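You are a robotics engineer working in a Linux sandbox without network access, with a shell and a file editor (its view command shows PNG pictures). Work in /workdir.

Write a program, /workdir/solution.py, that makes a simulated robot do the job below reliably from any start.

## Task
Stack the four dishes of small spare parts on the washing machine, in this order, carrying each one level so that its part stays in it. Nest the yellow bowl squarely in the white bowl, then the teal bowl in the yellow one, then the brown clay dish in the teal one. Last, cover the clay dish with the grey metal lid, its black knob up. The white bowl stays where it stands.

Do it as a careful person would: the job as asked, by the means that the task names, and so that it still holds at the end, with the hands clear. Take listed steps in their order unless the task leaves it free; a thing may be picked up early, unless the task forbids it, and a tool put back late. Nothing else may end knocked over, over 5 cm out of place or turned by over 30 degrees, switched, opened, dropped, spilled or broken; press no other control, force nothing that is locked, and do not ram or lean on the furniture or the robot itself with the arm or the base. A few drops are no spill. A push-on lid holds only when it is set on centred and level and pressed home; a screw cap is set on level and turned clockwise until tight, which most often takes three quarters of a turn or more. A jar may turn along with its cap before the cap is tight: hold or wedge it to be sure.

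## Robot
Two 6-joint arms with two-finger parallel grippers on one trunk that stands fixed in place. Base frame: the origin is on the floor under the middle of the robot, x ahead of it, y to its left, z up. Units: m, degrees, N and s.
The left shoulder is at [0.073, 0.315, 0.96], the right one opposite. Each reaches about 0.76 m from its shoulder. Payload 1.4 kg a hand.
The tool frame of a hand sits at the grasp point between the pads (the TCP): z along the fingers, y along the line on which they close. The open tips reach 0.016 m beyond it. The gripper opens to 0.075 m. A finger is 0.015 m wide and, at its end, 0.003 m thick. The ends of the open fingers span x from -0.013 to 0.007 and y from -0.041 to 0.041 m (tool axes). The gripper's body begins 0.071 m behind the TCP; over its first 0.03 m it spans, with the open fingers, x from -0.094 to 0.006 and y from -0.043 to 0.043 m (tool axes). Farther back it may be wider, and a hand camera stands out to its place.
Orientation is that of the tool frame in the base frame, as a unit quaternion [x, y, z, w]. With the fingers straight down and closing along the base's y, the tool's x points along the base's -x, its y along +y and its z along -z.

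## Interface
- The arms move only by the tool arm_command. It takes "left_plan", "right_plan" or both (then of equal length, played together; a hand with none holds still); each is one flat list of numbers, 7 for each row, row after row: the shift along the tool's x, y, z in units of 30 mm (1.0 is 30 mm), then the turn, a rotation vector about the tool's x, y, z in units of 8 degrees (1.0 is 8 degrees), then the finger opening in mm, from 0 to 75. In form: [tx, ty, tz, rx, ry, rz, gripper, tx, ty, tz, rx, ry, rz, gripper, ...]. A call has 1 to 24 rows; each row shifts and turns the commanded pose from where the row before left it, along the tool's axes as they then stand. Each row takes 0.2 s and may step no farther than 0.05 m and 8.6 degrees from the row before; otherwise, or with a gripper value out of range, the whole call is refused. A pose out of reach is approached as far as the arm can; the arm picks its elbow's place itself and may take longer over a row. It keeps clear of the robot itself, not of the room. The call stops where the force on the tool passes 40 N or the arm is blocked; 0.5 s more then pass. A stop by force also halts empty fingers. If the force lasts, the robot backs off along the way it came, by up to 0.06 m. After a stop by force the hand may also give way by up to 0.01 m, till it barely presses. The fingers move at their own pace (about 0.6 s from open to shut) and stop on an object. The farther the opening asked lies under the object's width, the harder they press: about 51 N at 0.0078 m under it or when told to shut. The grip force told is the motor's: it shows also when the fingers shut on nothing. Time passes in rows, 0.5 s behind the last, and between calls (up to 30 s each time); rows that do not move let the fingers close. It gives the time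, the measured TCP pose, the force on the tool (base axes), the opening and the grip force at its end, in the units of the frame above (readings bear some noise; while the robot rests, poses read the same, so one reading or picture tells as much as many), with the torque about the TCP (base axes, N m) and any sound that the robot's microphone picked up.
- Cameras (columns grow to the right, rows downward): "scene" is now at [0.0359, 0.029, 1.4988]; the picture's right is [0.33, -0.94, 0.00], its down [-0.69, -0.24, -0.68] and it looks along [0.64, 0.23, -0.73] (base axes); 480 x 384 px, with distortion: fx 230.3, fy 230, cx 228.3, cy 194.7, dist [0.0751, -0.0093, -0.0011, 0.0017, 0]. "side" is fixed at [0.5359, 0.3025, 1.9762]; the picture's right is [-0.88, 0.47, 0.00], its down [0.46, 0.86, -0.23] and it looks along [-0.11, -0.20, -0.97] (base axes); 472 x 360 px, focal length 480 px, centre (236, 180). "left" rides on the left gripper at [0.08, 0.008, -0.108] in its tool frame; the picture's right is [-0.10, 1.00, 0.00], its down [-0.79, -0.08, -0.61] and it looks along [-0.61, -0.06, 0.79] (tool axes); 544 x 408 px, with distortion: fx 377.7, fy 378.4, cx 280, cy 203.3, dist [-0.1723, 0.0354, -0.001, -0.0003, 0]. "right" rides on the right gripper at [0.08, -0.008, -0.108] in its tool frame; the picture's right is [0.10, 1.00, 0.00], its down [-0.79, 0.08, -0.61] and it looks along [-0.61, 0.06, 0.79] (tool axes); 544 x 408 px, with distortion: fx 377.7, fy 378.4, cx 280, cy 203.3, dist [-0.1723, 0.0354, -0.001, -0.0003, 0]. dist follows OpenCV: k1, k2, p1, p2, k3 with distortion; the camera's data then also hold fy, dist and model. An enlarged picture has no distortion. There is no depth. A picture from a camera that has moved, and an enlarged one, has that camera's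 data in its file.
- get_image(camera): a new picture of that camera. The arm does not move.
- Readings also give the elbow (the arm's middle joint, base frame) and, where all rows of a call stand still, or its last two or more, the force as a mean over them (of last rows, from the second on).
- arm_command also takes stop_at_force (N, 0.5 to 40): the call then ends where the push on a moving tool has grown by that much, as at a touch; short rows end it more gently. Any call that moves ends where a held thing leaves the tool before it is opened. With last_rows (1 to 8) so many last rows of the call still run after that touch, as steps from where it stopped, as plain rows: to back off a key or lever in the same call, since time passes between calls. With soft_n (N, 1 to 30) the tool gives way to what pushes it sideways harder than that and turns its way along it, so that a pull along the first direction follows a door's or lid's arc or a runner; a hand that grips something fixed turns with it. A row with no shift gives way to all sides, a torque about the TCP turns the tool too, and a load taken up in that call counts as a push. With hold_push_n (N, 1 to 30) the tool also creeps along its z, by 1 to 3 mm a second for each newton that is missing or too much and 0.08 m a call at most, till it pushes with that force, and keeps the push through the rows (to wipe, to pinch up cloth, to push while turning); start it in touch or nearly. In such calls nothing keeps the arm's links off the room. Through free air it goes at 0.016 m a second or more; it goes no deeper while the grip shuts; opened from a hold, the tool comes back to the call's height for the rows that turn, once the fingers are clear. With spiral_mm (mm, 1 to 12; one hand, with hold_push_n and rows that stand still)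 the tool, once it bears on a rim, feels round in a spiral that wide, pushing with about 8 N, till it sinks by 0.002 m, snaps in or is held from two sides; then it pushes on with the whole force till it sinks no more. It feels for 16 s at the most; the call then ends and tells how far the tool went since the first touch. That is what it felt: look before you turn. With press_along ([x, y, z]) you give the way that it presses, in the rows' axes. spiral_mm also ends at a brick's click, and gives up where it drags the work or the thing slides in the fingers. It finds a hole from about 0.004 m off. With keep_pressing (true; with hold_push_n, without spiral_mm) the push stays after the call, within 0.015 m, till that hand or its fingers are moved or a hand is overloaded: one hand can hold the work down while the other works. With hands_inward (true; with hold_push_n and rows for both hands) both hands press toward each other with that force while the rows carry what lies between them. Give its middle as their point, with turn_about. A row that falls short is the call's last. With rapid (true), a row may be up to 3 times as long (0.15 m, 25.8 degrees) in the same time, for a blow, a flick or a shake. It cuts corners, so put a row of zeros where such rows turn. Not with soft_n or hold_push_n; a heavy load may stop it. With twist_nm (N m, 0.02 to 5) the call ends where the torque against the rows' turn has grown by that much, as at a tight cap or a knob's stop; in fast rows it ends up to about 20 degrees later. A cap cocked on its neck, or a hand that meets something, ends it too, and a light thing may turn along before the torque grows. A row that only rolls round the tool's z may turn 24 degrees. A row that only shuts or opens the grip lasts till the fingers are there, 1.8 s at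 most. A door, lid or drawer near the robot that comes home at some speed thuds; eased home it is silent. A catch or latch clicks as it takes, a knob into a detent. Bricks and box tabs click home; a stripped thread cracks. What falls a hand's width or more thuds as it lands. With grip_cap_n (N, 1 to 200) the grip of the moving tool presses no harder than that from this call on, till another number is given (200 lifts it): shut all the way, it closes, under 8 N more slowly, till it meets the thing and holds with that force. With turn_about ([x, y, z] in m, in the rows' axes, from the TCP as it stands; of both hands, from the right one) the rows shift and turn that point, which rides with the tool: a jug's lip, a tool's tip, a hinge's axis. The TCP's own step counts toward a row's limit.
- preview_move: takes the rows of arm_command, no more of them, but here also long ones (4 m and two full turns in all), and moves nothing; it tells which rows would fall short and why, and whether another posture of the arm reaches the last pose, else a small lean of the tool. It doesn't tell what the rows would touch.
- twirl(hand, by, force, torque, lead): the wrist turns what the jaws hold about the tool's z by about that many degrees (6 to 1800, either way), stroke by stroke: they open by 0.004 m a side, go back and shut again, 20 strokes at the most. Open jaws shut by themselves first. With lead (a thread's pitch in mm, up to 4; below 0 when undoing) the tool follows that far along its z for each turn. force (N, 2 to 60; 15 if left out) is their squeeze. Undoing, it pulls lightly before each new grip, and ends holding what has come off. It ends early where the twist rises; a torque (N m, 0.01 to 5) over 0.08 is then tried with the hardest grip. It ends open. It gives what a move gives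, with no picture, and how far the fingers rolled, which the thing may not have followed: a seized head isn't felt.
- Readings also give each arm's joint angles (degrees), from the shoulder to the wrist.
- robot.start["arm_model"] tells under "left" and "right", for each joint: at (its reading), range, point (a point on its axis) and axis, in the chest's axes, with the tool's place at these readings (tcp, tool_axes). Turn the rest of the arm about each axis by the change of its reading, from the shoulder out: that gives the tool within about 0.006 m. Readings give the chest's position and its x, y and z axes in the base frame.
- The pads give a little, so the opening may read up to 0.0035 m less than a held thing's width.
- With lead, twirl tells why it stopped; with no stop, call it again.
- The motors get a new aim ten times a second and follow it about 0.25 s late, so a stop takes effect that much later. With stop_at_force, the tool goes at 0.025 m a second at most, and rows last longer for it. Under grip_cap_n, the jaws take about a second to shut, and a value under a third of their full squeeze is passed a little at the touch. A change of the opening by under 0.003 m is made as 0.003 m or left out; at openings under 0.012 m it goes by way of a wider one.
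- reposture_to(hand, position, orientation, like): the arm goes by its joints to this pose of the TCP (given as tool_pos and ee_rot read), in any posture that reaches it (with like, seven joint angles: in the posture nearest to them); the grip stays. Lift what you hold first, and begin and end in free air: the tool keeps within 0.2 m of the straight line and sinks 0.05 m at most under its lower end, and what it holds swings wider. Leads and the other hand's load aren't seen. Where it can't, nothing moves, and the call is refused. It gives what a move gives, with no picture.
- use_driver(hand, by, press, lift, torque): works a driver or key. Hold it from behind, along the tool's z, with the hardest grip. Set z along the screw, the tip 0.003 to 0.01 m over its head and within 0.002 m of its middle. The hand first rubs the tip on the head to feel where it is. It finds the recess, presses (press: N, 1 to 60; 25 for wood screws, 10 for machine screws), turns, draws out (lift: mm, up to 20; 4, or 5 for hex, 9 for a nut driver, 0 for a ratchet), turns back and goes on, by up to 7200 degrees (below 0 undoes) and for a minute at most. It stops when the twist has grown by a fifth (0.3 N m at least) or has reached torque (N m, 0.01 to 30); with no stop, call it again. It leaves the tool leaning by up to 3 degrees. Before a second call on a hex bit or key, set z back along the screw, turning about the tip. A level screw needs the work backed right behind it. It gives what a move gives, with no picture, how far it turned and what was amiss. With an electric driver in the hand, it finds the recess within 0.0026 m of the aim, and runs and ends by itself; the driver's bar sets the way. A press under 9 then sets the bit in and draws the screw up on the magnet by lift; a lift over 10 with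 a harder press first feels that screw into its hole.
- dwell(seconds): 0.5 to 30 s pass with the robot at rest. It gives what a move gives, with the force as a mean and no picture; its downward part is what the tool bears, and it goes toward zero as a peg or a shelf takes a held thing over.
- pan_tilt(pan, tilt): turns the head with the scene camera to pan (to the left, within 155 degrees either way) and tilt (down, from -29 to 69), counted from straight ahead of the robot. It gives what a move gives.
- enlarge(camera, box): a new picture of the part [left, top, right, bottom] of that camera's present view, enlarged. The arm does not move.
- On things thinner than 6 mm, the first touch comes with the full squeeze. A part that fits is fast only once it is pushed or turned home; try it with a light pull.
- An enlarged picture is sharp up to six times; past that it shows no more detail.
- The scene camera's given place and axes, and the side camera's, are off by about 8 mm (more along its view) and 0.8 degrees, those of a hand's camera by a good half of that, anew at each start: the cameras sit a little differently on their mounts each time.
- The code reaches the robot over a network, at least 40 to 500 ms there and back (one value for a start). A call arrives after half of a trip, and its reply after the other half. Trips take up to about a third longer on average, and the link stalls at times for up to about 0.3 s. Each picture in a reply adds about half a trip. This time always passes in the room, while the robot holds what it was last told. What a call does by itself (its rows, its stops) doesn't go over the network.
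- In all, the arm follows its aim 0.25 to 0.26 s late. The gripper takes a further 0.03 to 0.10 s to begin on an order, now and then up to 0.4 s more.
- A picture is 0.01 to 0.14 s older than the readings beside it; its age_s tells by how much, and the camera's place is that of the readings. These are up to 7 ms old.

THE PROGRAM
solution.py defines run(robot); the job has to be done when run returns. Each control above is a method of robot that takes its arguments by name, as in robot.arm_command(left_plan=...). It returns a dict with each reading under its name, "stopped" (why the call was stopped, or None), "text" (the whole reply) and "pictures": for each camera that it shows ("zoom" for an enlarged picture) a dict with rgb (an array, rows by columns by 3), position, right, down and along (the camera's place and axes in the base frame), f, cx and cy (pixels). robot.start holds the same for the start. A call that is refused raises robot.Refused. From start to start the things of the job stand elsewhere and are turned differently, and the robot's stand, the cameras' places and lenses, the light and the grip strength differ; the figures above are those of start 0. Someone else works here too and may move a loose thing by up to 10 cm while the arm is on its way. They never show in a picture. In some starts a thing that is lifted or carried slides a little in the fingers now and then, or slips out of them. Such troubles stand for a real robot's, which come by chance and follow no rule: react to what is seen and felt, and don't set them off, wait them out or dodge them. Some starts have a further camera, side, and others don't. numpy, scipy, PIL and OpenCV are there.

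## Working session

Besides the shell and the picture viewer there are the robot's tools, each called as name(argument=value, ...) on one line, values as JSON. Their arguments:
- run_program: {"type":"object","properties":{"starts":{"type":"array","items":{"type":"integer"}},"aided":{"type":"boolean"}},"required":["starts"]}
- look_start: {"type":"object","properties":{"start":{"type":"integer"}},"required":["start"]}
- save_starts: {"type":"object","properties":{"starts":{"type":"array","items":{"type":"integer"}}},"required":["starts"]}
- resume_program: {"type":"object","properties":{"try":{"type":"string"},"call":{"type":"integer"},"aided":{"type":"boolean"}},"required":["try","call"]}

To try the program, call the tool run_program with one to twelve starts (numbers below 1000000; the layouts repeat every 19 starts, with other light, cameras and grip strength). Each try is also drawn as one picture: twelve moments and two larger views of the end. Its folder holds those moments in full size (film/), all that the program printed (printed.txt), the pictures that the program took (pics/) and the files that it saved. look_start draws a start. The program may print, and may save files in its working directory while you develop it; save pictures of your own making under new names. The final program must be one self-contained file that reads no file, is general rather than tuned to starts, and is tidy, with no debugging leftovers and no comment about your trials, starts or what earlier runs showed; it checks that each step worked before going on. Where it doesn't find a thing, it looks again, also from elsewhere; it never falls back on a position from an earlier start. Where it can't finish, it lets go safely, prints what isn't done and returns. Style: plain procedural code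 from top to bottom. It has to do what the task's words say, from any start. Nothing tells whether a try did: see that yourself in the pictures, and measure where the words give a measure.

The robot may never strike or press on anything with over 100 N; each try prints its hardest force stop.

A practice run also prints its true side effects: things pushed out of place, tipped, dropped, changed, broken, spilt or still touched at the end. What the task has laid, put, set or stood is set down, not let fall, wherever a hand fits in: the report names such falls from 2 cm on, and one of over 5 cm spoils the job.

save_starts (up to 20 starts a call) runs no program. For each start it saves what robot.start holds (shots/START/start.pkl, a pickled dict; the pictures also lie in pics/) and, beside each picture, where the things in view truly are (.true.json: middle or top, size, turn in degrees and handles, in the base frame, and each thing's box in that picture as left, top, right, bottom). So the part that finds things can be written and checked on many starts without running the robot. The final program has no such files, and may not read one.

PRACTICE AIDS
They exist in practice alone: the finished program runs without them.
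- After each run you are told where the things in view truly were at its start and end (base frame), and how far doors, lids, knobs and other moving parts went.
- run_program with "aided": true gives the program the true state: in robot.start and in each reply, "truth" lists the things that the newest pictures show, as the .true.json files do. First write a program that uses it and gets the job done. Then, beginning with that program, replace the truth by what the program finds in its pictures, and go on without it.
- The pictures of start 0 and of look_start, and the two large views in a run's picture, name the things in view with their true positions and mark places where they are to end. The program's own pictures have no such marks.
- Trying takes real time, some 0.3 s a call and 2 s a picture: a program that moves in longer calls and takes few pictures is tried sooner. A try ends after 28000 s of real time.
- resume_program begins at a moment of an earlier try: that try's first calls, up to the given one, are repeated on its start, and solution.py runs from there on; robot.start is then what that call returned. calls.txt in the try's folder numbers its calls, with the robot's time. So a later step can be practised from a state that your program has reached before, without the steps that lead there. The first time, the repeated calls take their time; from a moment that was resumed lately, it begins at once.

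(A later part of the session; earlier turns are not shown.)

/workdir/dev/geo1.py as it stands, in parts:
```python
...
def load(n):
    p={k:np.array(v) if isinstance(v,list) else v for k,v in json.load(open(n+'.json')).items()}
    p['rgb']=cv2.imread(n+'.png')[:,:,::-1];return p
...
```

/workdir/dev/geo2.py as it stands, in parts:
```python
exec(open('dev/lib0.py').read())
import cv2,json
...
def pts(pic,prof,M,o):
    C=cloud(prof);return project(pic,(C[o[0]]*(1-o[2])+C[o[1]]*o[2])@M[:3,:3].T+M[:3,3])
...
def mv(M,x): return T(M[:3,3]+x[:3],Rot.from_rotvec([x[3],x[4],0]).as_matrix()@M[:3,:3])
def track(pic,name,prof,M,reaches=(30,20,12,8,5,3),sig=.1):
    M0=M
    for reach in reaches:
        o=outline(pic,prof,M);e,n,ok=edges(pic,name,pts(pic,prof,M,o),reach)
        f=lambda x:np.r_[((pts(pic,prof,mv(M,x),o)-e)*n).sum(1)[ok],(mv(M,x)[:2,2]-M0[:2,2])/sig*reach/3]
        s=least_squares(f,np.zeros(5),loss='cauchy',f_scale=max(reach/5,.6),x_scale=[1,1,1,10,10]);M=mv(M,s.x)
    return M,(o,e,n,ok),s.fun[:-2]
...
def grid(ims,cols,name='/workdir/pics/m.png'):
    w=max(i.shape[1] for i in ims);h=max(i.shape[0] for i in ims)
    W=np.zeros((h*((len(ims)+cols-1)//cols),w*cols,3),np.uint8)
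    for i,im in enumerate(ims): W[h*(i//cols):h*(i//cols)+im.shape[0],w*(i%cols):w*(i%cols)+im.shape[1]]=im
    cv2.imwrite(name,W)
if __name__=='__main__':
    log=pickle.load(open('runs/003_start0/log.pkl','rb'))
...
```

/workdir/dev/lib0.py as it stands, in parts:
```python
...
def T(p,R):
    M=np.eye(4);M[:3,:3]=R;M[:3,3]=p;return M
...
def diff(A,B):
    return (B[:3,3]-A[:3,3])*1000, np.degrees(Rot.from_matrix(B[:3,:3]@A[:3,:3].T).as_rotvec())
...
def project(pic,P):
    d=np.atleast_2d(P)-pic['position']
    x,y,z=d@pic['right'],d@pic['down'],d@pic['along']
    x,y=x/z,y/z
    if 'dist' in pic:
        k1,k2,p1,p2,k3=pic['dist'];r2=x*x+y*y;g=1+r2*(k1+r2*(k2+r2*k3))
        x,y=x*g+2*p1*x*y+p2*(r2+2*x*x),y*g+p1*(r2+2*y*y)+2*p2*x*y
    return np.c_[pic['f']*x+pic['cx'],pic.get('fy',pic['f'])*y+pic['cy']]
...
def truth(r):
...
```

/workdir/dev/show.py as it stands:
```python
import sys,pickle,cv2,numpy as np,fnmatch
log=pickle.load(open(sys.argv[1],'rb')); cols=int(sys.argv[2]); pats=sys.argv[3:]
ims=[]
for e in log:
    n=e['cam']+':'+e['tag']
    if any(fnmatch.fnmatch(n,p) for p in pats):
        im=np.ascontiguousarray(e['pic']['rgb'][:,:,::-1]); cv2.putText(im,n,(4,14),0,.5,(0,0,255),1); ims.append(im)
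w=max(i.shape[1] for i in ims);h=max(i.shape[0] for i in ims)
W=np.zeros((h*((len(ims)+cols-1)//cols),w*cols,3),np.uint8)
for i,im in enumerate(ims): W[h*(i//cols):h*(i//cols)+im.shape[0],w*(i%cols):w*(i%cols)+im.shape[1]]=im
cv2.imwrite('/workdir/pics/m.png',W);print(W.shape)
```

run_program(starts=[11], aided=true)

```text
start 11: the program ran to its end; ended at 66 s after 78 calls; force stops 0; side effects: none; picture: runs/004_start11/film.png
truly, at the start (base frame, m): plastic bowl middle [0.55, 0.26, 0.883], turned 90.0 degrees; breakfast bowl top [0.61, 0.06, 0.855], turned 90.0 degrees; plastic bowl middle [0.73, -0.13, 0.883], turned 90.0 degrees; mill bowl top [0.55, 0.26, 0.855], turned 90.0 degrees; clay bowl middle [0.73, 0.24, 0.878], turned 90.0 degrees; fruit bowl top [0.73, -0.13, 0.855], turned 90.0 degrees; pot lid middle [0.55, -0.15, 0.873], turned 90.0 degrees; coat button middle [0.55, 0.26, 0.857], turned 90.0 degrees; washing machine soap drawer middle [0.537, 0.266, 0.77], slid to 0.0 (shut 0.0, open 0.2); washing machine start button middle [0.454, -0.175, 0.76], slid to -0.0 (shut 0.0, open 0.002); tumble dryer start button middle [0.434, 0.465, 0.76], slid to -0.0 (shut 0.0, open 0.002); clothes peg middle [0.533, 0.47, 0.855], turned 121.0 degrees; arm of a red peg middle [0.541, 0.477, 0.855], turned to -0.0 degrees (shut 0.0, open 22.0); washing machine program dial middle [0.446, 0.085, 0.776], turned to -0.0 degrees (shut 0.0, open 315.0); washing machine power button middle [0.454, -0.07, 0.76], slid to -0.0 (shut 0.0, open 0.002); clothes peg middle [0.556, 0.53, 0.855], turned 113.0 degrees
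truly, at the end (base frame, m): plastic bowl middle [0.55, 0.26, 0.883], turned 90.0 degrees; breakfast bowl top [0.61, 0.06, 0.855], turned 90.0 degrees; plastic bowl middle [0.73, -0.13, 0.883], turned 90.0 degrees; mill bowl top [0.55, 0.26, 0.855], turned 90.0 degrees; clay bowl middle [0.73, 0.24, 0.878], turned 90.0 degrees; fruit bowl top [0.73, -0.13, 0.855], turned 90.0 degrees; pot lid middle [0.55, -0.15, 0.873], turned 90.0 degrees; washing machine power button middle [0.454, -0.07, 0.76], slid to -0.0 (shut 0.0, open 0.002); washing machine start button middle [0.454, -0.175, 0.76], slid to -0.0 (shut 0.0, open 0.002); washing machine program dial middle [0.446, 0.085, 0.776], turned to -0.0 degrees (shut 0.0, open 315.0); bowl middle [0.61, 0.06, 0.883], turned 90.0 degrees; hex nut middle [0.61, 0.06, 0.859], turned 90.0 degrees; clothes peg middle [0.516, 0.574, 0.855], turned 53.0 degrees; arm of a yellow peg middle [0.526, 0.569, 0.855], turned to -0.0 degrees (shut 0.0, open 22.0); clothes peg middle [0.533, 0.47, 0.855], turned 121.0 degrees; arm of a red peg middle [0.541, 0.477, 0.855], turned to -0.0 degrees (shut 0.0, open 22.0)
truly, parts that move: washing machine soap drawer slides from 0 (shut) to 200 (open) mm: 0 at the start, 0 to 0 on the way, 0 at the end; washing machine start button slides from 0 (shut) to 2 (open) mm: -0 at the start, -0 to -0 on the way, -0 at the end; tumble dryer start button slides from 0 (shut) to 2 (open) mm: -0 at the start, -0 to -0 on the way, -0 at the end; arm of a red peg turns from 0 (shut) to 22 (open) degrees: -0 at the start, -0 to -0 on the way, -0 at the end; washing machine program dial turns from 0 (shut) to 315 (open) degrees: -0 at the start, -0 to -0 on the way, -0 at the end; washing machine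 power button slides from 0 (shut) to 2 (open) mm: -0 at the start, -0 to -0 on the way, -0 at the end; arm of a yellow peg turns from 0 (shut) to 22 (open) degrees: -0 at the start, -0 to -0 on the way, -0 at the end; arm of a blue peg turns from 0 (shut) to 22 (open) degrees: -0 at the start, -0 to -0 on the way, -0 at the end
yellow (array([ -4.6669, -15.0578, 147.5998,  -0.542 ,  -0.    ,   0.    ]), np.float64(0.3135724584301585))
yellow (array([ -4.6669,   2.2798, 110.01  ,  42.7101,  -0.    ,   0.    ]), np.float64(0.1715320481269167))
yellow (array([-4.6669, 30.4641, 62.6664, 78.8695,  0.    , -0.    ]), np.float64(0.04628027239043703))
clay (array([-5.1173, 31.3454, 74.4648, 36.1898,  0.    , -0.    ]), np.float64(0.07071769069216521))
white (array([-23.5747,   9.3745, 124.6131,  -1.9876,   0.    ,  -0.    ]), np.float64(0.2231303722664713))
white (array([-23.5747,  26.1589,  80.0055,  48.8356,  -0.    ,   0.    ]), np.float64(0.08383841287751892))
white (array([-23.5747,  59.9077,  13.7608,  94.3315,  -0.    ,   0.    ]), np.float64(-0.030628372956789995))
left hand out of reach, approached as far as the arm can row 1 (row 1: joint 4 at its end (1 is at the shoulder); short by 0.017 m and 0.0 degrees)
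left hand out of reach, approached as far as the arm can row 3 (row 3: joint 4 at its end (1 is at the shoulder); short by 0.009 m and 0.0 degrees)
lid (array([ 17.0205,  -5.9035, 154.7821, -23.8785,  -0.    ,   0.    ]), np.float64(0.34364947295474146))
lid (array([ 17.0205,   4.131 , 116.5017,  29.3673,  -0.    ,   0.    ]), np.float64(0.1938294531070971))
lid (array([17.0205, 35.5259, 59.2881, 77.186 , -0.    ,  0.    ]), np.float64(0.040188789304459516))
teal (array([14.2373, 33.203 , 80.3451, 24.4519,  0.    ,  0.    ]), np.float64(0.0846757371259878))
teal (array([14.2373, 63.2849, 13.7608, 77.9543, -0.    ,  0.    ]), np.float64(-0.0318164890263718))
right hand out of reach, approached as far as the arm can row 1 (row 1: the arm can't take that pose from this posture; short by 0.017 m and 0.0 degrees)
white (array([ 33.2066,  12.7784, 115.3249,   3.8967,   0.    ,  -0.    ]), np.float64(0.18970864911376772))
right hand out of reach, approached as far as the arm can row 1 (row 1: the arm can't take that pose from this posture; short by 0.008 m and 0.0 degrees)
```

```bash
cd /workdir; python3 dev/show.py runs/004_start11/log.pkl 4 'left:z*' 'right:z*'; python3 -c "
import pickle
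log=pickle.load(open('runs/004_start11/log.pkl','rb'))
seen={}
for e in log:
    for t in e['truth']:
        if 'peg' not in t['name'] and 'machine' not in t['name']: seen[t['name']]=t
for t in seen.values(): print(t)
"; python3 -c "
from PIL import Image
im=Image.open('pics/m.png');im.resize((im.width*3//4,im.height*3//4),Image.LANCZOS).save('pics/m.png')"
```

```text
(1640, 2176, 3)
{'name': 'plastic bowl', 'centre': [0.73, -0.13, 0.883], 'size': [0.14, 0.133, 0.066], 'yaw': 90.0, 'tilt': 0, 'foot_top_z': [0.85, 0.916]}
{'name': 'breakfast bowl', 'top': [0.61, 0.06, 0.855], 'size': [0.065, 0.065], 'yaw': 90.0}
{'name': 'mill bowl', 'top': [0.55, 0.26, 0.855], 'size': [0.061, 0.061], 'yaw': 90.0}
{'name': 'clay bowl', 'centre': [0.73, 0.24, 0.878], 'size': [0.14, 0.14, 0.056], 'yaw': 90.0, 'tilt': 0, 'foot_top_z': [0.85, 0.906]}
{'name': 'fruit bowl', 'top': [0.73, -0.13, 0.855], 'size': [0.061, 0.061], 'yaw': 90.0}
{'name': 'pot lid', 'centre': [0.55, -0.15, 0.873], 'size': [0.166, 0.166, 0.046], 'yaw': 90.0, 'tilt': 0, 'foot_top_z': [0.85, 0.896], 'handles': [[0.55, -0.15, 0.89]]}
{'name': 'coat button', 'centre': [0.55, 0.26, 0.857], 'size': [0.022, 0.022, 0.004], 'yaw': 90.0, 'tilt': 0, 'foot_top_z': [0.855, 0.859]}
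{'name': 'bowl', 'centre': [0.61, 0.06, 0.883], 'size': [0.148, 0.141, 0.066], 'yaw': 90.0, 'tilt': 0, 'foot_top_z': [0.85, 0.916]}
{'name': 'hex nut', 'centre': [0.61, 0.06, 0.859], 'size': [0.022, 0.019, 0.008], 'yaw': 90.0, 'tilt': 0, 'foot_top_z': [0.855, 0.863]}
{'name': 'thread reel', 'centre': [0.73, 0.24, 0.871], 'size': [0.028, 0.028, 0.032], 'yaw': 90.0, 'tilt': 0, 'foot_top_z': [0.855, 0.887]}
{'name': 'tap washer', 'centre': [0.73, -0.13, 0.857], 'size': [0.024, 0.021, 0.004], 'yaw': 90.0, 'tilt': 0, 'foot_top_z': [0.855, 0.859]}
```

View /workdir/pics/m.png

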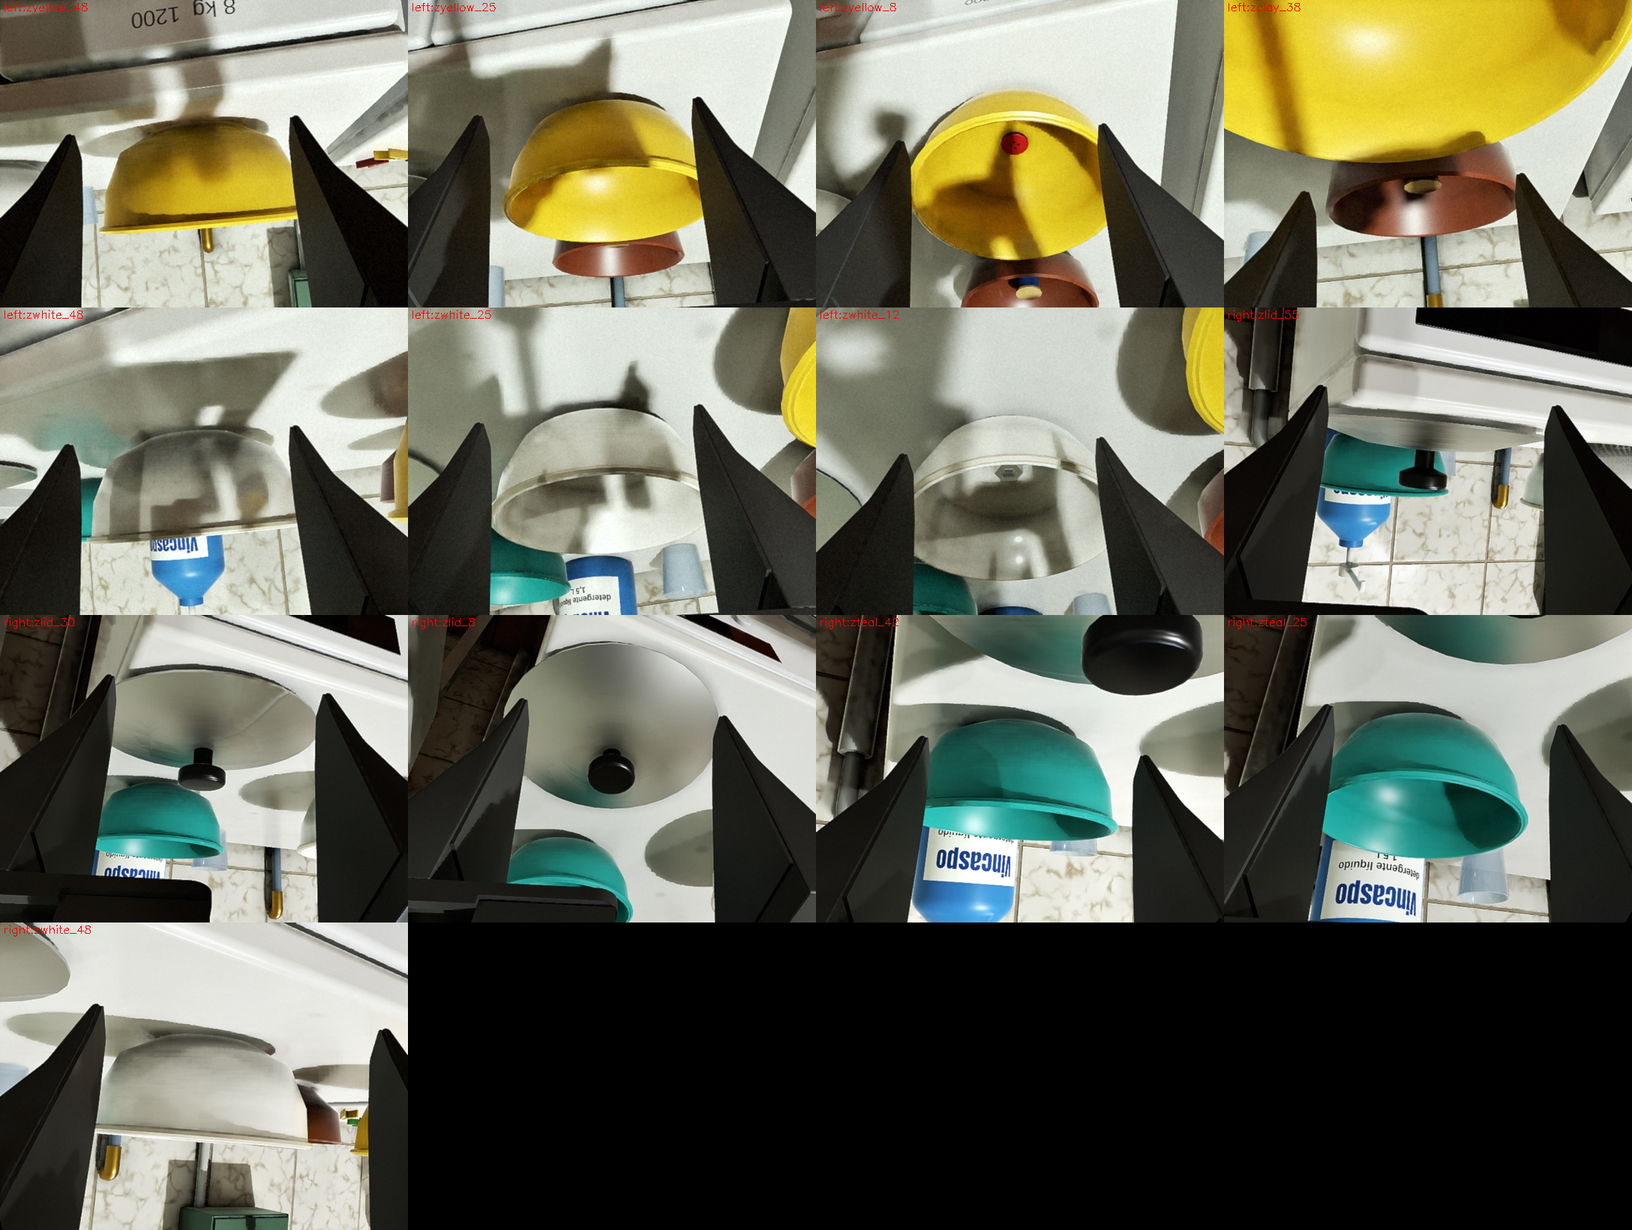

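```bash
cd /workdir; cat > dev/geo3.py <<'E'
import sys
src=open('dev/geo2.py').read().split("if __name__")[0];exec(src)
logs=pickle.load(open('runs/003_start0/log.pkl','rb'))+pickle.load(open('runs/004_start11/log.pkl','rb'))
def bowlprof(x):
    lip=[(x[0]+x[2]*np.cos(a),x[1]+x[2]*np.sin(a)) for a in np.radians([90,60,30,0,-30])]
    return np.array(lip+[(x[3],x[4]),(x[5],x[6]),(x[7],0)])
def clayprof(x): return np.array([(x[0],.056),(x[1],x[2]),(x[3],x[4]),(x[5],x[6]),(x[7],0)])
for names,pf,x0,fix in ((('yellow','teal'),bowlprof,[.0705,.066,.002,.0635,.033,.05,.012,.034],0),(('clay',),clayprof,[.069,.0695,.054,.067,.036,.056,.015,.034],1)):
    V=[];x0=np.array(x0);x=x0.copy()
    for e in logs:
        for n in names:
            if e['tag'] in ('z_'+n,n+'1',n+'2') or e['tag'].startswith('z'+n+'_') or (n=='clay' and e['tag'] in ('white0','white1')):
                o={**truth(e),**({'clay':np.array([.63,.294,.85])} if e['tag'][:5]=='white' else {})}
                if n not in o: continue
                V.append([e['pic'],n,track(e['pic'],n,pf(x),T(o[n],np.eye(3)),(60,40,30,20,12,8,5,3))[0],o[n],e['tag']])
    for it in range(4):
        D=[]
        for v in V:
            v[2],d,_=track(v[0],v[1],pf(x),v[2],(5,4));D.append(d)
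        def f(y):
            r=[((pts(v[0],pf(y[:8]),mv(v[2],y[8+5*i:13+5*i]),d[0])-d[1])*d[2]).sum(1)[d[3]] for i,(v,d) in enumerate(zip(V,D))]
            w=np.full(8,100.);w[fix]=1e5
            return np.concatenate(r+[(y[:8]-x0)*w])
        s=least_squares(f,np.r_[x,np.zeros(5*len(V))],loss='cauchy',f_scale=.6,max_nfev=8);x=s.x[:8]
        for i,v in enumerate(V): v[2]=mv(v[2],s.x[8+5*i:13+5*i])
    print(names,x,np.median(abs(s.fun)))
    for v in V: print('  ',v[4],((v[2][:3,3]+v[2][:3,2]*.06-v[3]-[0,0,.06])*1000).round(1),np.degrees(v[2][:2,2]).round(1))
E
time python3 dev/geo3.py
```

```text
('yellow', 'teal') [0.0705 0.0686 0.0008 0.0636 0.0385 0.0511 0.0169 0.0223] 0.30591126270733127
   z_yellow [-4.2 -3.9 -5.9] [0.7 0.8]
   z_teal [-4.2  5.2 -4.6] [0.  0.2]
   yellow1 [ 1.9 -2.1  3.5] [-1.5  1. ]
   yellow2 [ 2.9 -3.9  1.5] [-1.4  0.8]
   teal1 [ -4.9  -4.4 -27.8] [4.2 1.7]
   teal2 [ -2.8  -3.7 -26.1] [4.  1.4]
   z_yellow [-19.1  -6.2   8.4] [0.9 0.1]
   z_teal [-26.9  -0.    7.5] [-0.1 -0.1]
   zyellow_48 [-0.7 -2.1 17.5] [-1.8  1.1]
   zyellow_25 [ 7.4 -3.5  8.7] [-3.9  0.9]
   zyellow_8 [10.9 -4.8  0.7] [-3.5  0.1]
   zteal_42 [-2.  -6.8  8.9] [-2.9 -0.6]
   zteal_25 [ 5.1 -5.5  9.9] [-2.8 -0.2]
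('clay',) [0.069  0.0695 0.054  0.0681 0.0451 0.0548 0.0101 0.0391] 0.282424140967696
   z_clay [-6.6 -1.5  4.9] [-0.4 -0.6]
   clay1 [ 4.3 -2.4 17.2] [-1.8  1.8]
   clay2 [ 1.6 -3.  16. ] [-2.1  1.4]
   white0 [ -5.  -13.7   6.4] [-1.8  2.3]
   white1 [-6.5 -6.9 11.1] [-1.6  2.6]
   z_clay [-24.8  -8.2  22.3] [-0.1 -0.2]
   zclay_38 [ 6.7 -5.4 28.7] [-4.2  1.2]
real	0m12.445s
user	0m16.161s
sys	0m0.319s
```

```bash
cd /workdir; cat > dev/v1.py <<'E'
import pickle,cv2,numpy as np
log=pickle.load(open('runs/004_start11/log.pkl','rb'))
D={e['cam']+e['tag']:e['pic']['rgb'][::-1,::-1,::-1] for e in log}
l0=pickle.load(open('runs/003_start0/log.pkl','rb'))
D0={e['cam']+e['tag']:e['pic']['rgb'][::-1,::-1,::-1] for e in l0}
a=cv2.resize(D['leftzyellow_48'][70:270,120:440],None,fx=2.5,fy=2.5,interpolation=cv2.INTER_CUBIC)
b=cv2.resize(D['rightzlid_55'][130:330,100:420],None,fx=2.5,fy=2.5,interpolation=cv2.INTER_CUBIC)
c=cv2.resize(D['rightzwhite_48'][90:290,110:430],None,fx=2.5,fy=2.5,interpolation=cv2.INTER_CUBIC)
d=cv2.resize(D0['leftwhite1'][190:290,120:280],None,fx=5,fy=5,interpolation=cv2.INTER_CUBIC)
cv2.imwrite('pics/m.png',np.vstack([np.hstack([a,b]),np.hstack([c,d])]))
E
python3 dev/v1.py
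```

```text
(no output)
```

View /workdir/pics/m.png

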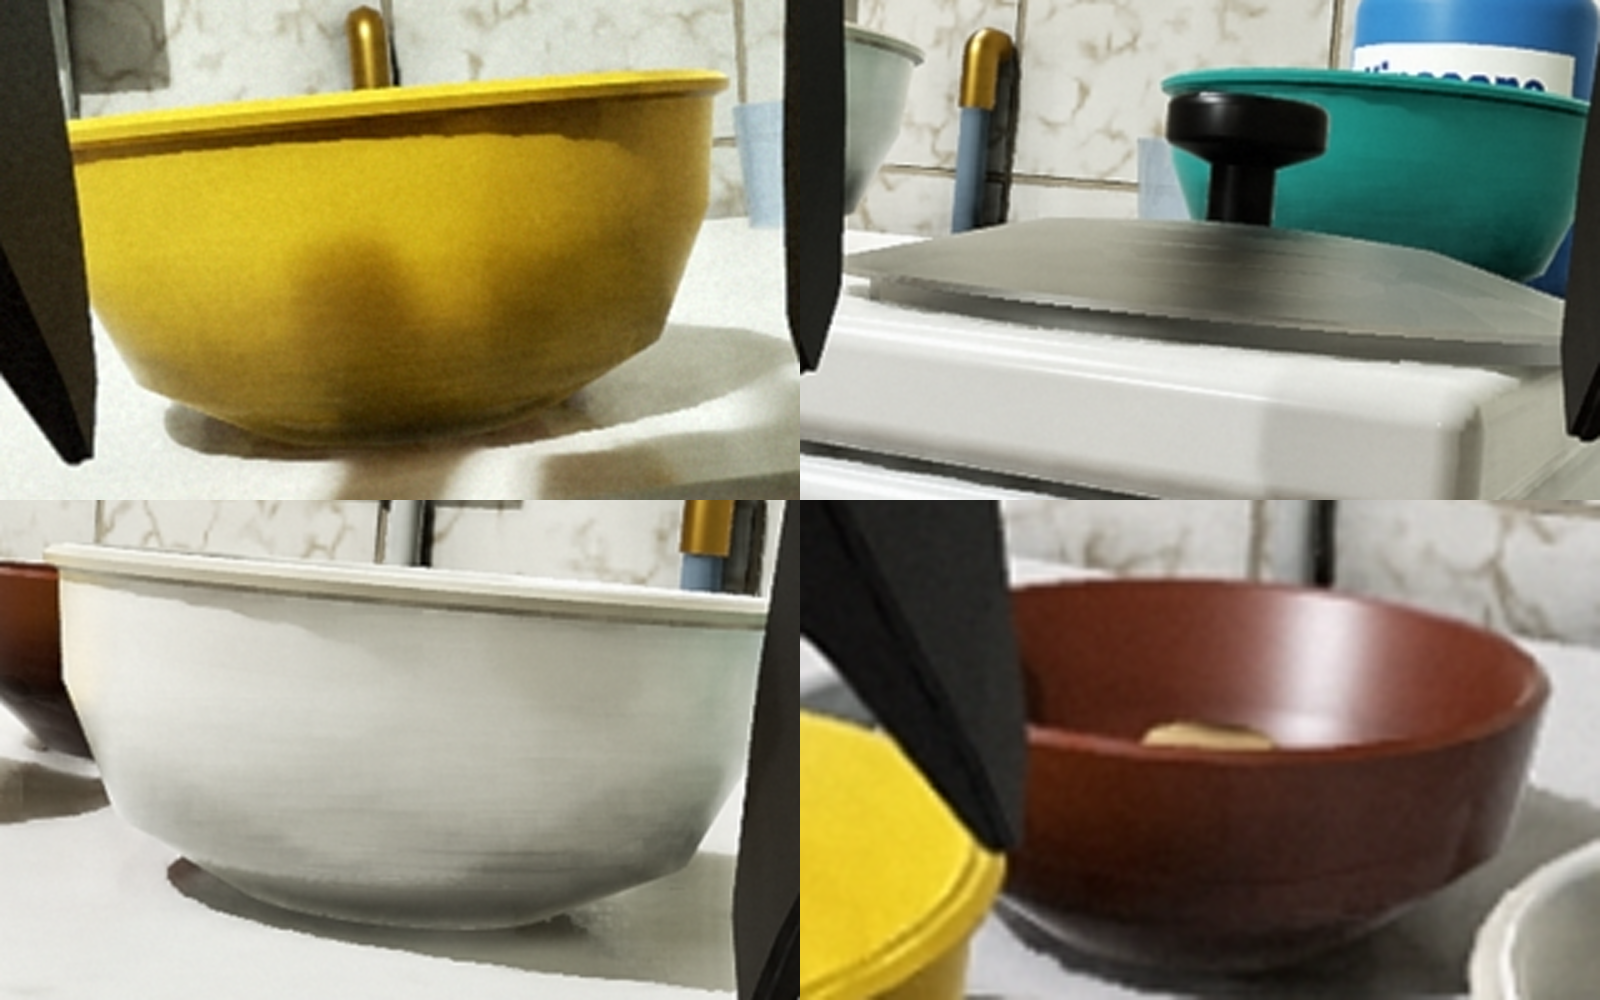

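```bash
cd /workdir; cat > dev/vis.py <<'E'
import cv2
# ---------------------------------------------------------------- shapes
def bowl_parts(radius, tint):
    wall = [(radius * r, 0.066 * z) for r, z in ((0.45, 0), (0.78, 0.2), (0.95, 0.6), (1, 1))]
    lip = [(radius + 0.0026, 0.0645), (radius + 0.0026, 0.0665), (radius + 0.001, 0.068)]
    return [(wall, tint), (lip, tint)]

PARTS = {
    "white": bowl_parts(0.074, None),
    "yellow": bowl_parts(0.070, "yellow"),
    "teal": bowl_parts(0.070, "teal"),
    "clay": [([(0.033, 0), (0.054, 0.011), (0.066, 0.032), (0.0696, 0.055), (0.068, 0.056)], "clay")],
    "lid": [([(0.083, 0.006), (0.045, 0.019), (0.007, 0.021)], None),
            ([(0.007, 0.021), (0.007, 0.032)], "black"),
            ([(0.007, 0.032), (0.0165, 0.036), (0.0165, 0.044), (0.014, 0.046)], "black")],
}
TOP = {"white": 0.066, "yellow": 0.066, "teal": 0.066, "clay": 0.056, "lid": 0.04}
RING = np.radians(np.arange(0, 360, 3.0))

def apply(M, points):
    return points @ M[:3, :3].T + M[:3, 3]

def pixels(pic, points, lens=True):
    d = points - pic["position"]
    depth = np.maximum(d @ pic["along"], 0.01)
    x, y = d @ pic["right"] / depth, d @ pic["down"] / depth
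    if lens and "dist" in pic:
        k1, k2, p1, p2, k3 = pic["dist"]
        r2 = np.minimum(x * x + y * y, 2.0)
        g = 1 + r2 * (k1 + r2 * (k2 + r2 * k3))
        x, y = x * g + 2 * p1 * x * y + p2 * (r2 + 2 * x * x), y * g + p1 * (r2 + 2 * y * y) + 2 * p2 * x * y
    return np.stack([pic["f"] * x + pic["cx"], pic.get("fy", pic["f"]) * y + pic["cy"]], -1)

def tinted(tint, rgb):
    r, g, b = rgb[..., 0], rgb[..., 1], rgb[..., 2]
    top = rgb.max(-1) + 12
    if tint == "yellow":
        return np.clip(((g - b) / top - 0.2) / 0.15, 0, 1) * (r > 0.9 * g)
    if tint == "teal":
        return np.clip(((np.minimum(g, 1.2 * b) - r) / top - 0.15) / 0.15, 0, 1)
    if tint == "clay":
        return np.clip(((r - np.maximum(g, b)) / top - 0.12) / 0.15, 0, 1) * ((g - b) / top < 0.25)
    return np.clip((75 - top) / 30, 0, 1)

def outline(pic, name, M, count=200):
    hulls = []
    for profile, tint in PARTS[name]:
        cloud = np.concatenate([np.c_[r * np.cos(RING), r * np.sin(RING), z + 0 * RING] for r, z in profile])
        uv = pixels(pic, apply(M, cloud), lens=False).astype(np.float32)
        ring = cv2.convexHull(uv, returnPoints=False)[:, 0]
        ring = np.r_[ring, ring[0]]
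        run = np.r_[0, np.cumsum(np.linalg.norm(np.diff(uv[ring], axis=0), axis=1))]
        hulls.append((cloud[ring], uv[ring], run, tint))
    step = max(h[2][-1] for h in hulls) / count
    points, normals, tints = [], [], []
    for cloud, uv, run, tint in hulls:
        at = np.arange(0, run[-1], step if tint != "black" else step / 2)
        own, ahead = (np.stack([np.interp(s, run, cloud[:, k], period=run[-1]) for k in range(3)], 1) for s in (at, at + 0.5))
        flat = pixels(pic, apply(M, own), lens=False)
        free = np.ones(len(at), bool)
        for other in hulls:
            if other[0] is not cloud and (other[3] == tint or other[3] == "black"):
                free &= [cv2.pointPolygonTest(other[1], (float(u), float(v)), True) < -0.3 for u, v in flat]
        t = pixels(pic, apply(M, ahead)) - pixels(pic, apply(M, own))
        n = np.c_[t[:, 1], -t[:, 0]] / np.maximum(np.linalg.norm(t, axis=1), 1e-9)[:, None]
        points.append(own[free]); normals.append(n[free]); tints += [tint] * int(free.sum())
    return np.concatenate(points), np.concatenate(normals), np.array(tints, object)

def edge_table(pic, uv, normals, tints, reach):
    if "soft" not in pic:
        pic["soft"] = cv2.GaussianBlur(pic["rgb"].astype(np.float32), (0, 0), 0.8)
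    s = np.arange(-reach - 3, reach + 3.01, 0.5)
    at = (uv[:, None] + s[None, :, None] * normals[:, None]).astype(np.float32)
    rgb = cv2.remap(pic["soft"], at[..., 0], at[..., 1], cv2.INTER_LINEAR, borderMode=cv2.BORDER_REPLICATE)
    slope = np.linalg.norm(rgb[:, 7:-5] - rgb[:, 5:-7], axis=2)
    inner, outer = rgb[:, :-12], rgb[:, 12:]
    score = slope / (slope + 8)
    for tint in set(tints) - {None}:
        k = tints == tint
        score[k] *= np.clip(tinted(tint, inner[k]) - tinted(tint, outer[k]), 0, 1)
    height, width = pic["rgb"].shape[:2]
    u, v = at[:, 6:-6, 0], at[:, 6:-6, 1]
    score *= (u > 3) & (v > 3) & (u < width - 4) & (v < height - 4)
    return s[6:-6], slope, score, outer.max(-1)

def nudged(name, M, x):
    pivot = apply(M, np.array([0, 0, TOP[name]]))
    R = Rot.from_rotvec([x[3], x[4], 0]).as_matrix()
    return T(pivot + x[:3] + R @ (M[:3, 3] - pivot), R @ M[:3, :3])
E
cat > dev/geo4.py <<'E'
exec(open('dev/lib0.py').read());exec(open('dev/vis.py').read())
from scipy.optimize import least_squares
from scipy.ndimage import maximum_filter1d
logs=pickle.load(open('runs/003_start0/log.pkl','rb'))+pickle.load(open('runs/004_start11/log.pkl','rb'))
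def pick(pic,name,M,reach,plain=False):
    P,n,t=outline(pic,name,M);uv=pixels(pic,apply(M,P))
    s,slope,score,out=edge_table(pic,uv,n,np.full(len(t),None) if plain else t,reach)
    k=(score*slope**.3)[:,1:-1].argmax(1)+1;i=np.arange(len(k));a,b,d=slope[i,k-1],slope[i,k],slope[i,k+1]
    off=s[k]+.5*np.clip((a-d)/(2*np.minimum(a-2*b+d,-1e-3)),-1,1)
    ok=(score[i,k]>.25)&(out[i,k]>45)
    return P,n,off,ok,uv
def track(pic,name,M,reaches,plain=False):
    for reach in reaches:
        P,n,off,ok,uv=pick(pic,name,M,reach,plain)
        f=lambda x:np.r_[(((pixels(pic,apply(nudged(name,M,x),P))-uv)*n).sum(1)-off)[ok],x[3:]*reach*3]
        M=nudged(name,M,least_squares(f,np.zeros(5),loss='cauchy',f_scale=max(reach/5,.5),x_scale=[1,1,1,10,10]).x)
    return M
if __name__=='__main__':
  for names in (('yellow','teal'),('clay',)):
    img=np.full((800,900,3),255,np.uint8);res=[]
    for e in logs:
        for n in names:
            if e['tag'] in ('z_'+n,n+'1',n+'2') or e['tag'].startswith('z'+n+'_') or (n=='clay' and e['tag'] in ('white0','white1')):
                o={**truth(e),**({'clay':np.array([.63,.294,.85])} if e['tag'][:5]=='white' else {})}
                if n not in o: continue
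                pic=e['pic'];M=track(pic,n,T(o[n],np.eye(3)),(60,40,30,20,12,8,5,3));M=track(pic,n,M,(4,3),True)
                print(e['tag'],((apply(M,np.array([0,0,.06]))-o[n]-[0,0,.06])*1000).round(1),np.degrees(M[:2,2]).round(1))
                P,nn,off,ok,uv=pick(pic,n,M,5,True);sc=((apply(M,P)-pic['position'])@pic['along'])/pic['f']
                res.append(np.c_[np.hypot(P[:,0],P[:,1]),P[:,2],off*sc][ok]*1000)
    res=np.concatenate(res)
    for z0,z1 in ((-1,1),(1,8),(8,11.5),(11.5,15),(15,25),(25,31),(31,34),(34,38),(38,42),(42,50),(50,54.5),(54.5,55.5),(55.5,60),(60,64.4),(64.4,65),(65,66.6),(66.6,69)):
        k=(res[:,1]>=z0)&(res[:,1]<z1)
        if k.sum()>3: print(names,z0,z1,k.sum(),np.percentile(res[k,2],[25,50,75]).round(2))
E
python3 dev/geo4.py
```

```text
z_yellow [  3.7   1.6 -14.7] [0.7 0.8]
z_teal [  6.4   3.3 -12.2] [0.5 0.2]
yellow1 [ 5.7 -3.6  4.3] [-0.8  0.7]
yellow2 [ 12.1 -11.6   1.4] [-0.9 -0.7]
teal1 [ -1.6  -0.7 -27.8] [4.6 2.4]
teal2 [  0.6  -0.3 -25.4] [4.6 2.1]
z_yellow [-9.  -1.4 -0.3] [1.2 0.4]
z_teal [-15.   -2.9   0.8] [ 1.2 -0.2]
zyellow_48 [ 8.3 -3.3 20.1] [-2.2  1.1]
zyellow_25 [15.4 -5.2  9.3] [-2.7  0.5]
zyellow_8 [14.5 -5.3  0.3] [-3.1  0.1]
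zteal_42 [ 4.9 -4.5 11.5] [-1.8  0.5]
zteal_25 [13.2 -2.5  9.9] [-1.9  0.4]
('yellow', 'teal') -1 1 40 [0.65 1.72 2.44]
('yellow', 'teal') 1 8 20 [-1.05 -0.9  -0.03]
('yellow', 'teal') 8 11.5 10 [-1.5  -1.28 -0.44]
('yellow', 'teal') 11.5 15 352 [-1.52 -0.16  0.15]
('yellow', 'teal') 15 25 82 [-0.23  0.18  0.55]
('yellow', 'teal') 25 31 56 [-0.03  0.09  0.37]
('yellow', 'teal') 31 34 22 [0.   0.15 0.3 ]
('yellow', 'teal') 34 38 35 [0.01 0.09 0.22]
('yellow', 'teal') 38 42 145 [-0.18  0.03  0.18]
('yellow', 'teal') 42 50 52 [-0.42  0.12  0.33]
('yellow', 'teal') 50 54.5 21 [-0.73 -0.06  0.1 ]
('yellow', 'teal') 55.5 60 6 [-0.22 -0.07 -0.03]
('yellow', 'teal') 60 64.4 4 [-0.46 -0.2  -0.1 ]
('yellow', 'teal') 64.4 65 140 [-0.2  -0.04  0.12]
('yellow', 'teal') 65 66.6 348 [-0.19 -0.    0.19]
('yellow', 'teal') 66.6 69 719 [-0.14  0.    0.11]
z_clay [ 14.7   9.5 -25.5] [-0.4  0.9]
clay1 [11.5 -5.   5. ] [-0.8  1.8]
clay2 [12.7 -7.7  4.1] [-0.5  0.9]
white0 [11.3 -4.4 -8.2] [0.8 3.5]
white1 [21.8  2.1 -5.8] [-0.8  2.1]
z_clay [-9.8 -3.5 -0.9] [-0.3 -0.3]
zclay_38 [27.8 -6.5 16.2] [-1.7  1.5]
('clay',) 1 8 4 [-1.7   0.07  1.77]
('clay',) 8 11.5 177 [-0.68  0.    1.61]
('clay',) 11.5 15 19 [-1.86  0.08  1.95]
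('clay',) 15 25 57 [0.9  1.72 2.67]
('clay',) 25 31 35 [-0.41  1.34  1.88]
('clay',) 31 34 81 [-0.5   0.45  1.57]
('clay',) 34 38 26 [-0.52  0.88  1.92]
('clay',) 38 42 23 [-0.42  1.92  2.23]
('clay',) 42 50 45 [-0.95 -0.14  1.89]
('clay',) 50 54.5 27 [-0.35  0.02  0.38]
('clay',) 54.5 55.5 288 [-0.17  0.01  0.2 ]
('clay',) 55.5 60 309 [-0.19 -0.01  0.15]
```

```bash
cd /workdir; cat > dev/geo5.py <<'E'
exec(open('dev/geo4.py').read().split("if __name__")[0])
PARTS['clay']=[([(0.033, 0), (0.056, 0.011), (0.067, 0.030), (0.0696, 0.056)], "clay")]
ims=[]
for e in logs:
    n='clay'
    if e['tag'] in ('z_'+n,n+'1',n+'2','white0','white1'):
        o={**truth(e),**({'clay':np.array([.63,.294,.85])} if e['tag'][:5]=='white' else {})}
        pic=e['pic'];M=track(pic,n,T(o[n],np.eye(3)),(60,40,30,20,12,8,5,3));M=track(pic,n,M,(4,3),True)
        print(e['tag'],((apply(M,np.array([0,0,.06]))-o[n]-[0,0,.06])*1000).round(1),np.degrees(M[:2,2]).round(1))
        P,nn,off,ok,uv=pick(pic,n,M,5,True)
        lo=np.maximum(uv.min(0)-10,0).astype(int);hi=np.minimum(uv.max(0)+10,pic['rgb'].shape[1::-1]).astype(int);k=520/(hi-lo).max()
        im=cv2.resize((255*(pic['rgb'][lo[1]:hi[1],lo[0]:hi[0],::-1]/255)**.6).astype(np.uint8),None,fx=k,fy=k,interpolation=cv2.INTER_CUBIC)
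        for p in (uv-lo+.5)*k-.5: cv2.circle(im,tuple(int(round(v)) for v in p),1,(0,255,0),-1)
        ims.append(im)
exec('def grid'+open('dev/geo2.py').read().split('def grid')[1].split('if __name')[0]);grid(ims,3)
E
python3 dev/geo5.py
```

```text
z_clay [ 18.5  11.2 -28.3] [0.9 1.4]
clay1 [15.4 -5.3  2.7] [-1.   2.4]
clay2 [16.1 -8.6  2.9] [-0.4  1. ]
white0 [ 15.3  -0.7 -10.4] [0.8 3.9]
white1 [30.   5.1 -7.7] [-0.2  2. ]
z_clay [-6.2 -2.4 -4.1] [ 0.2 -0.1]
```

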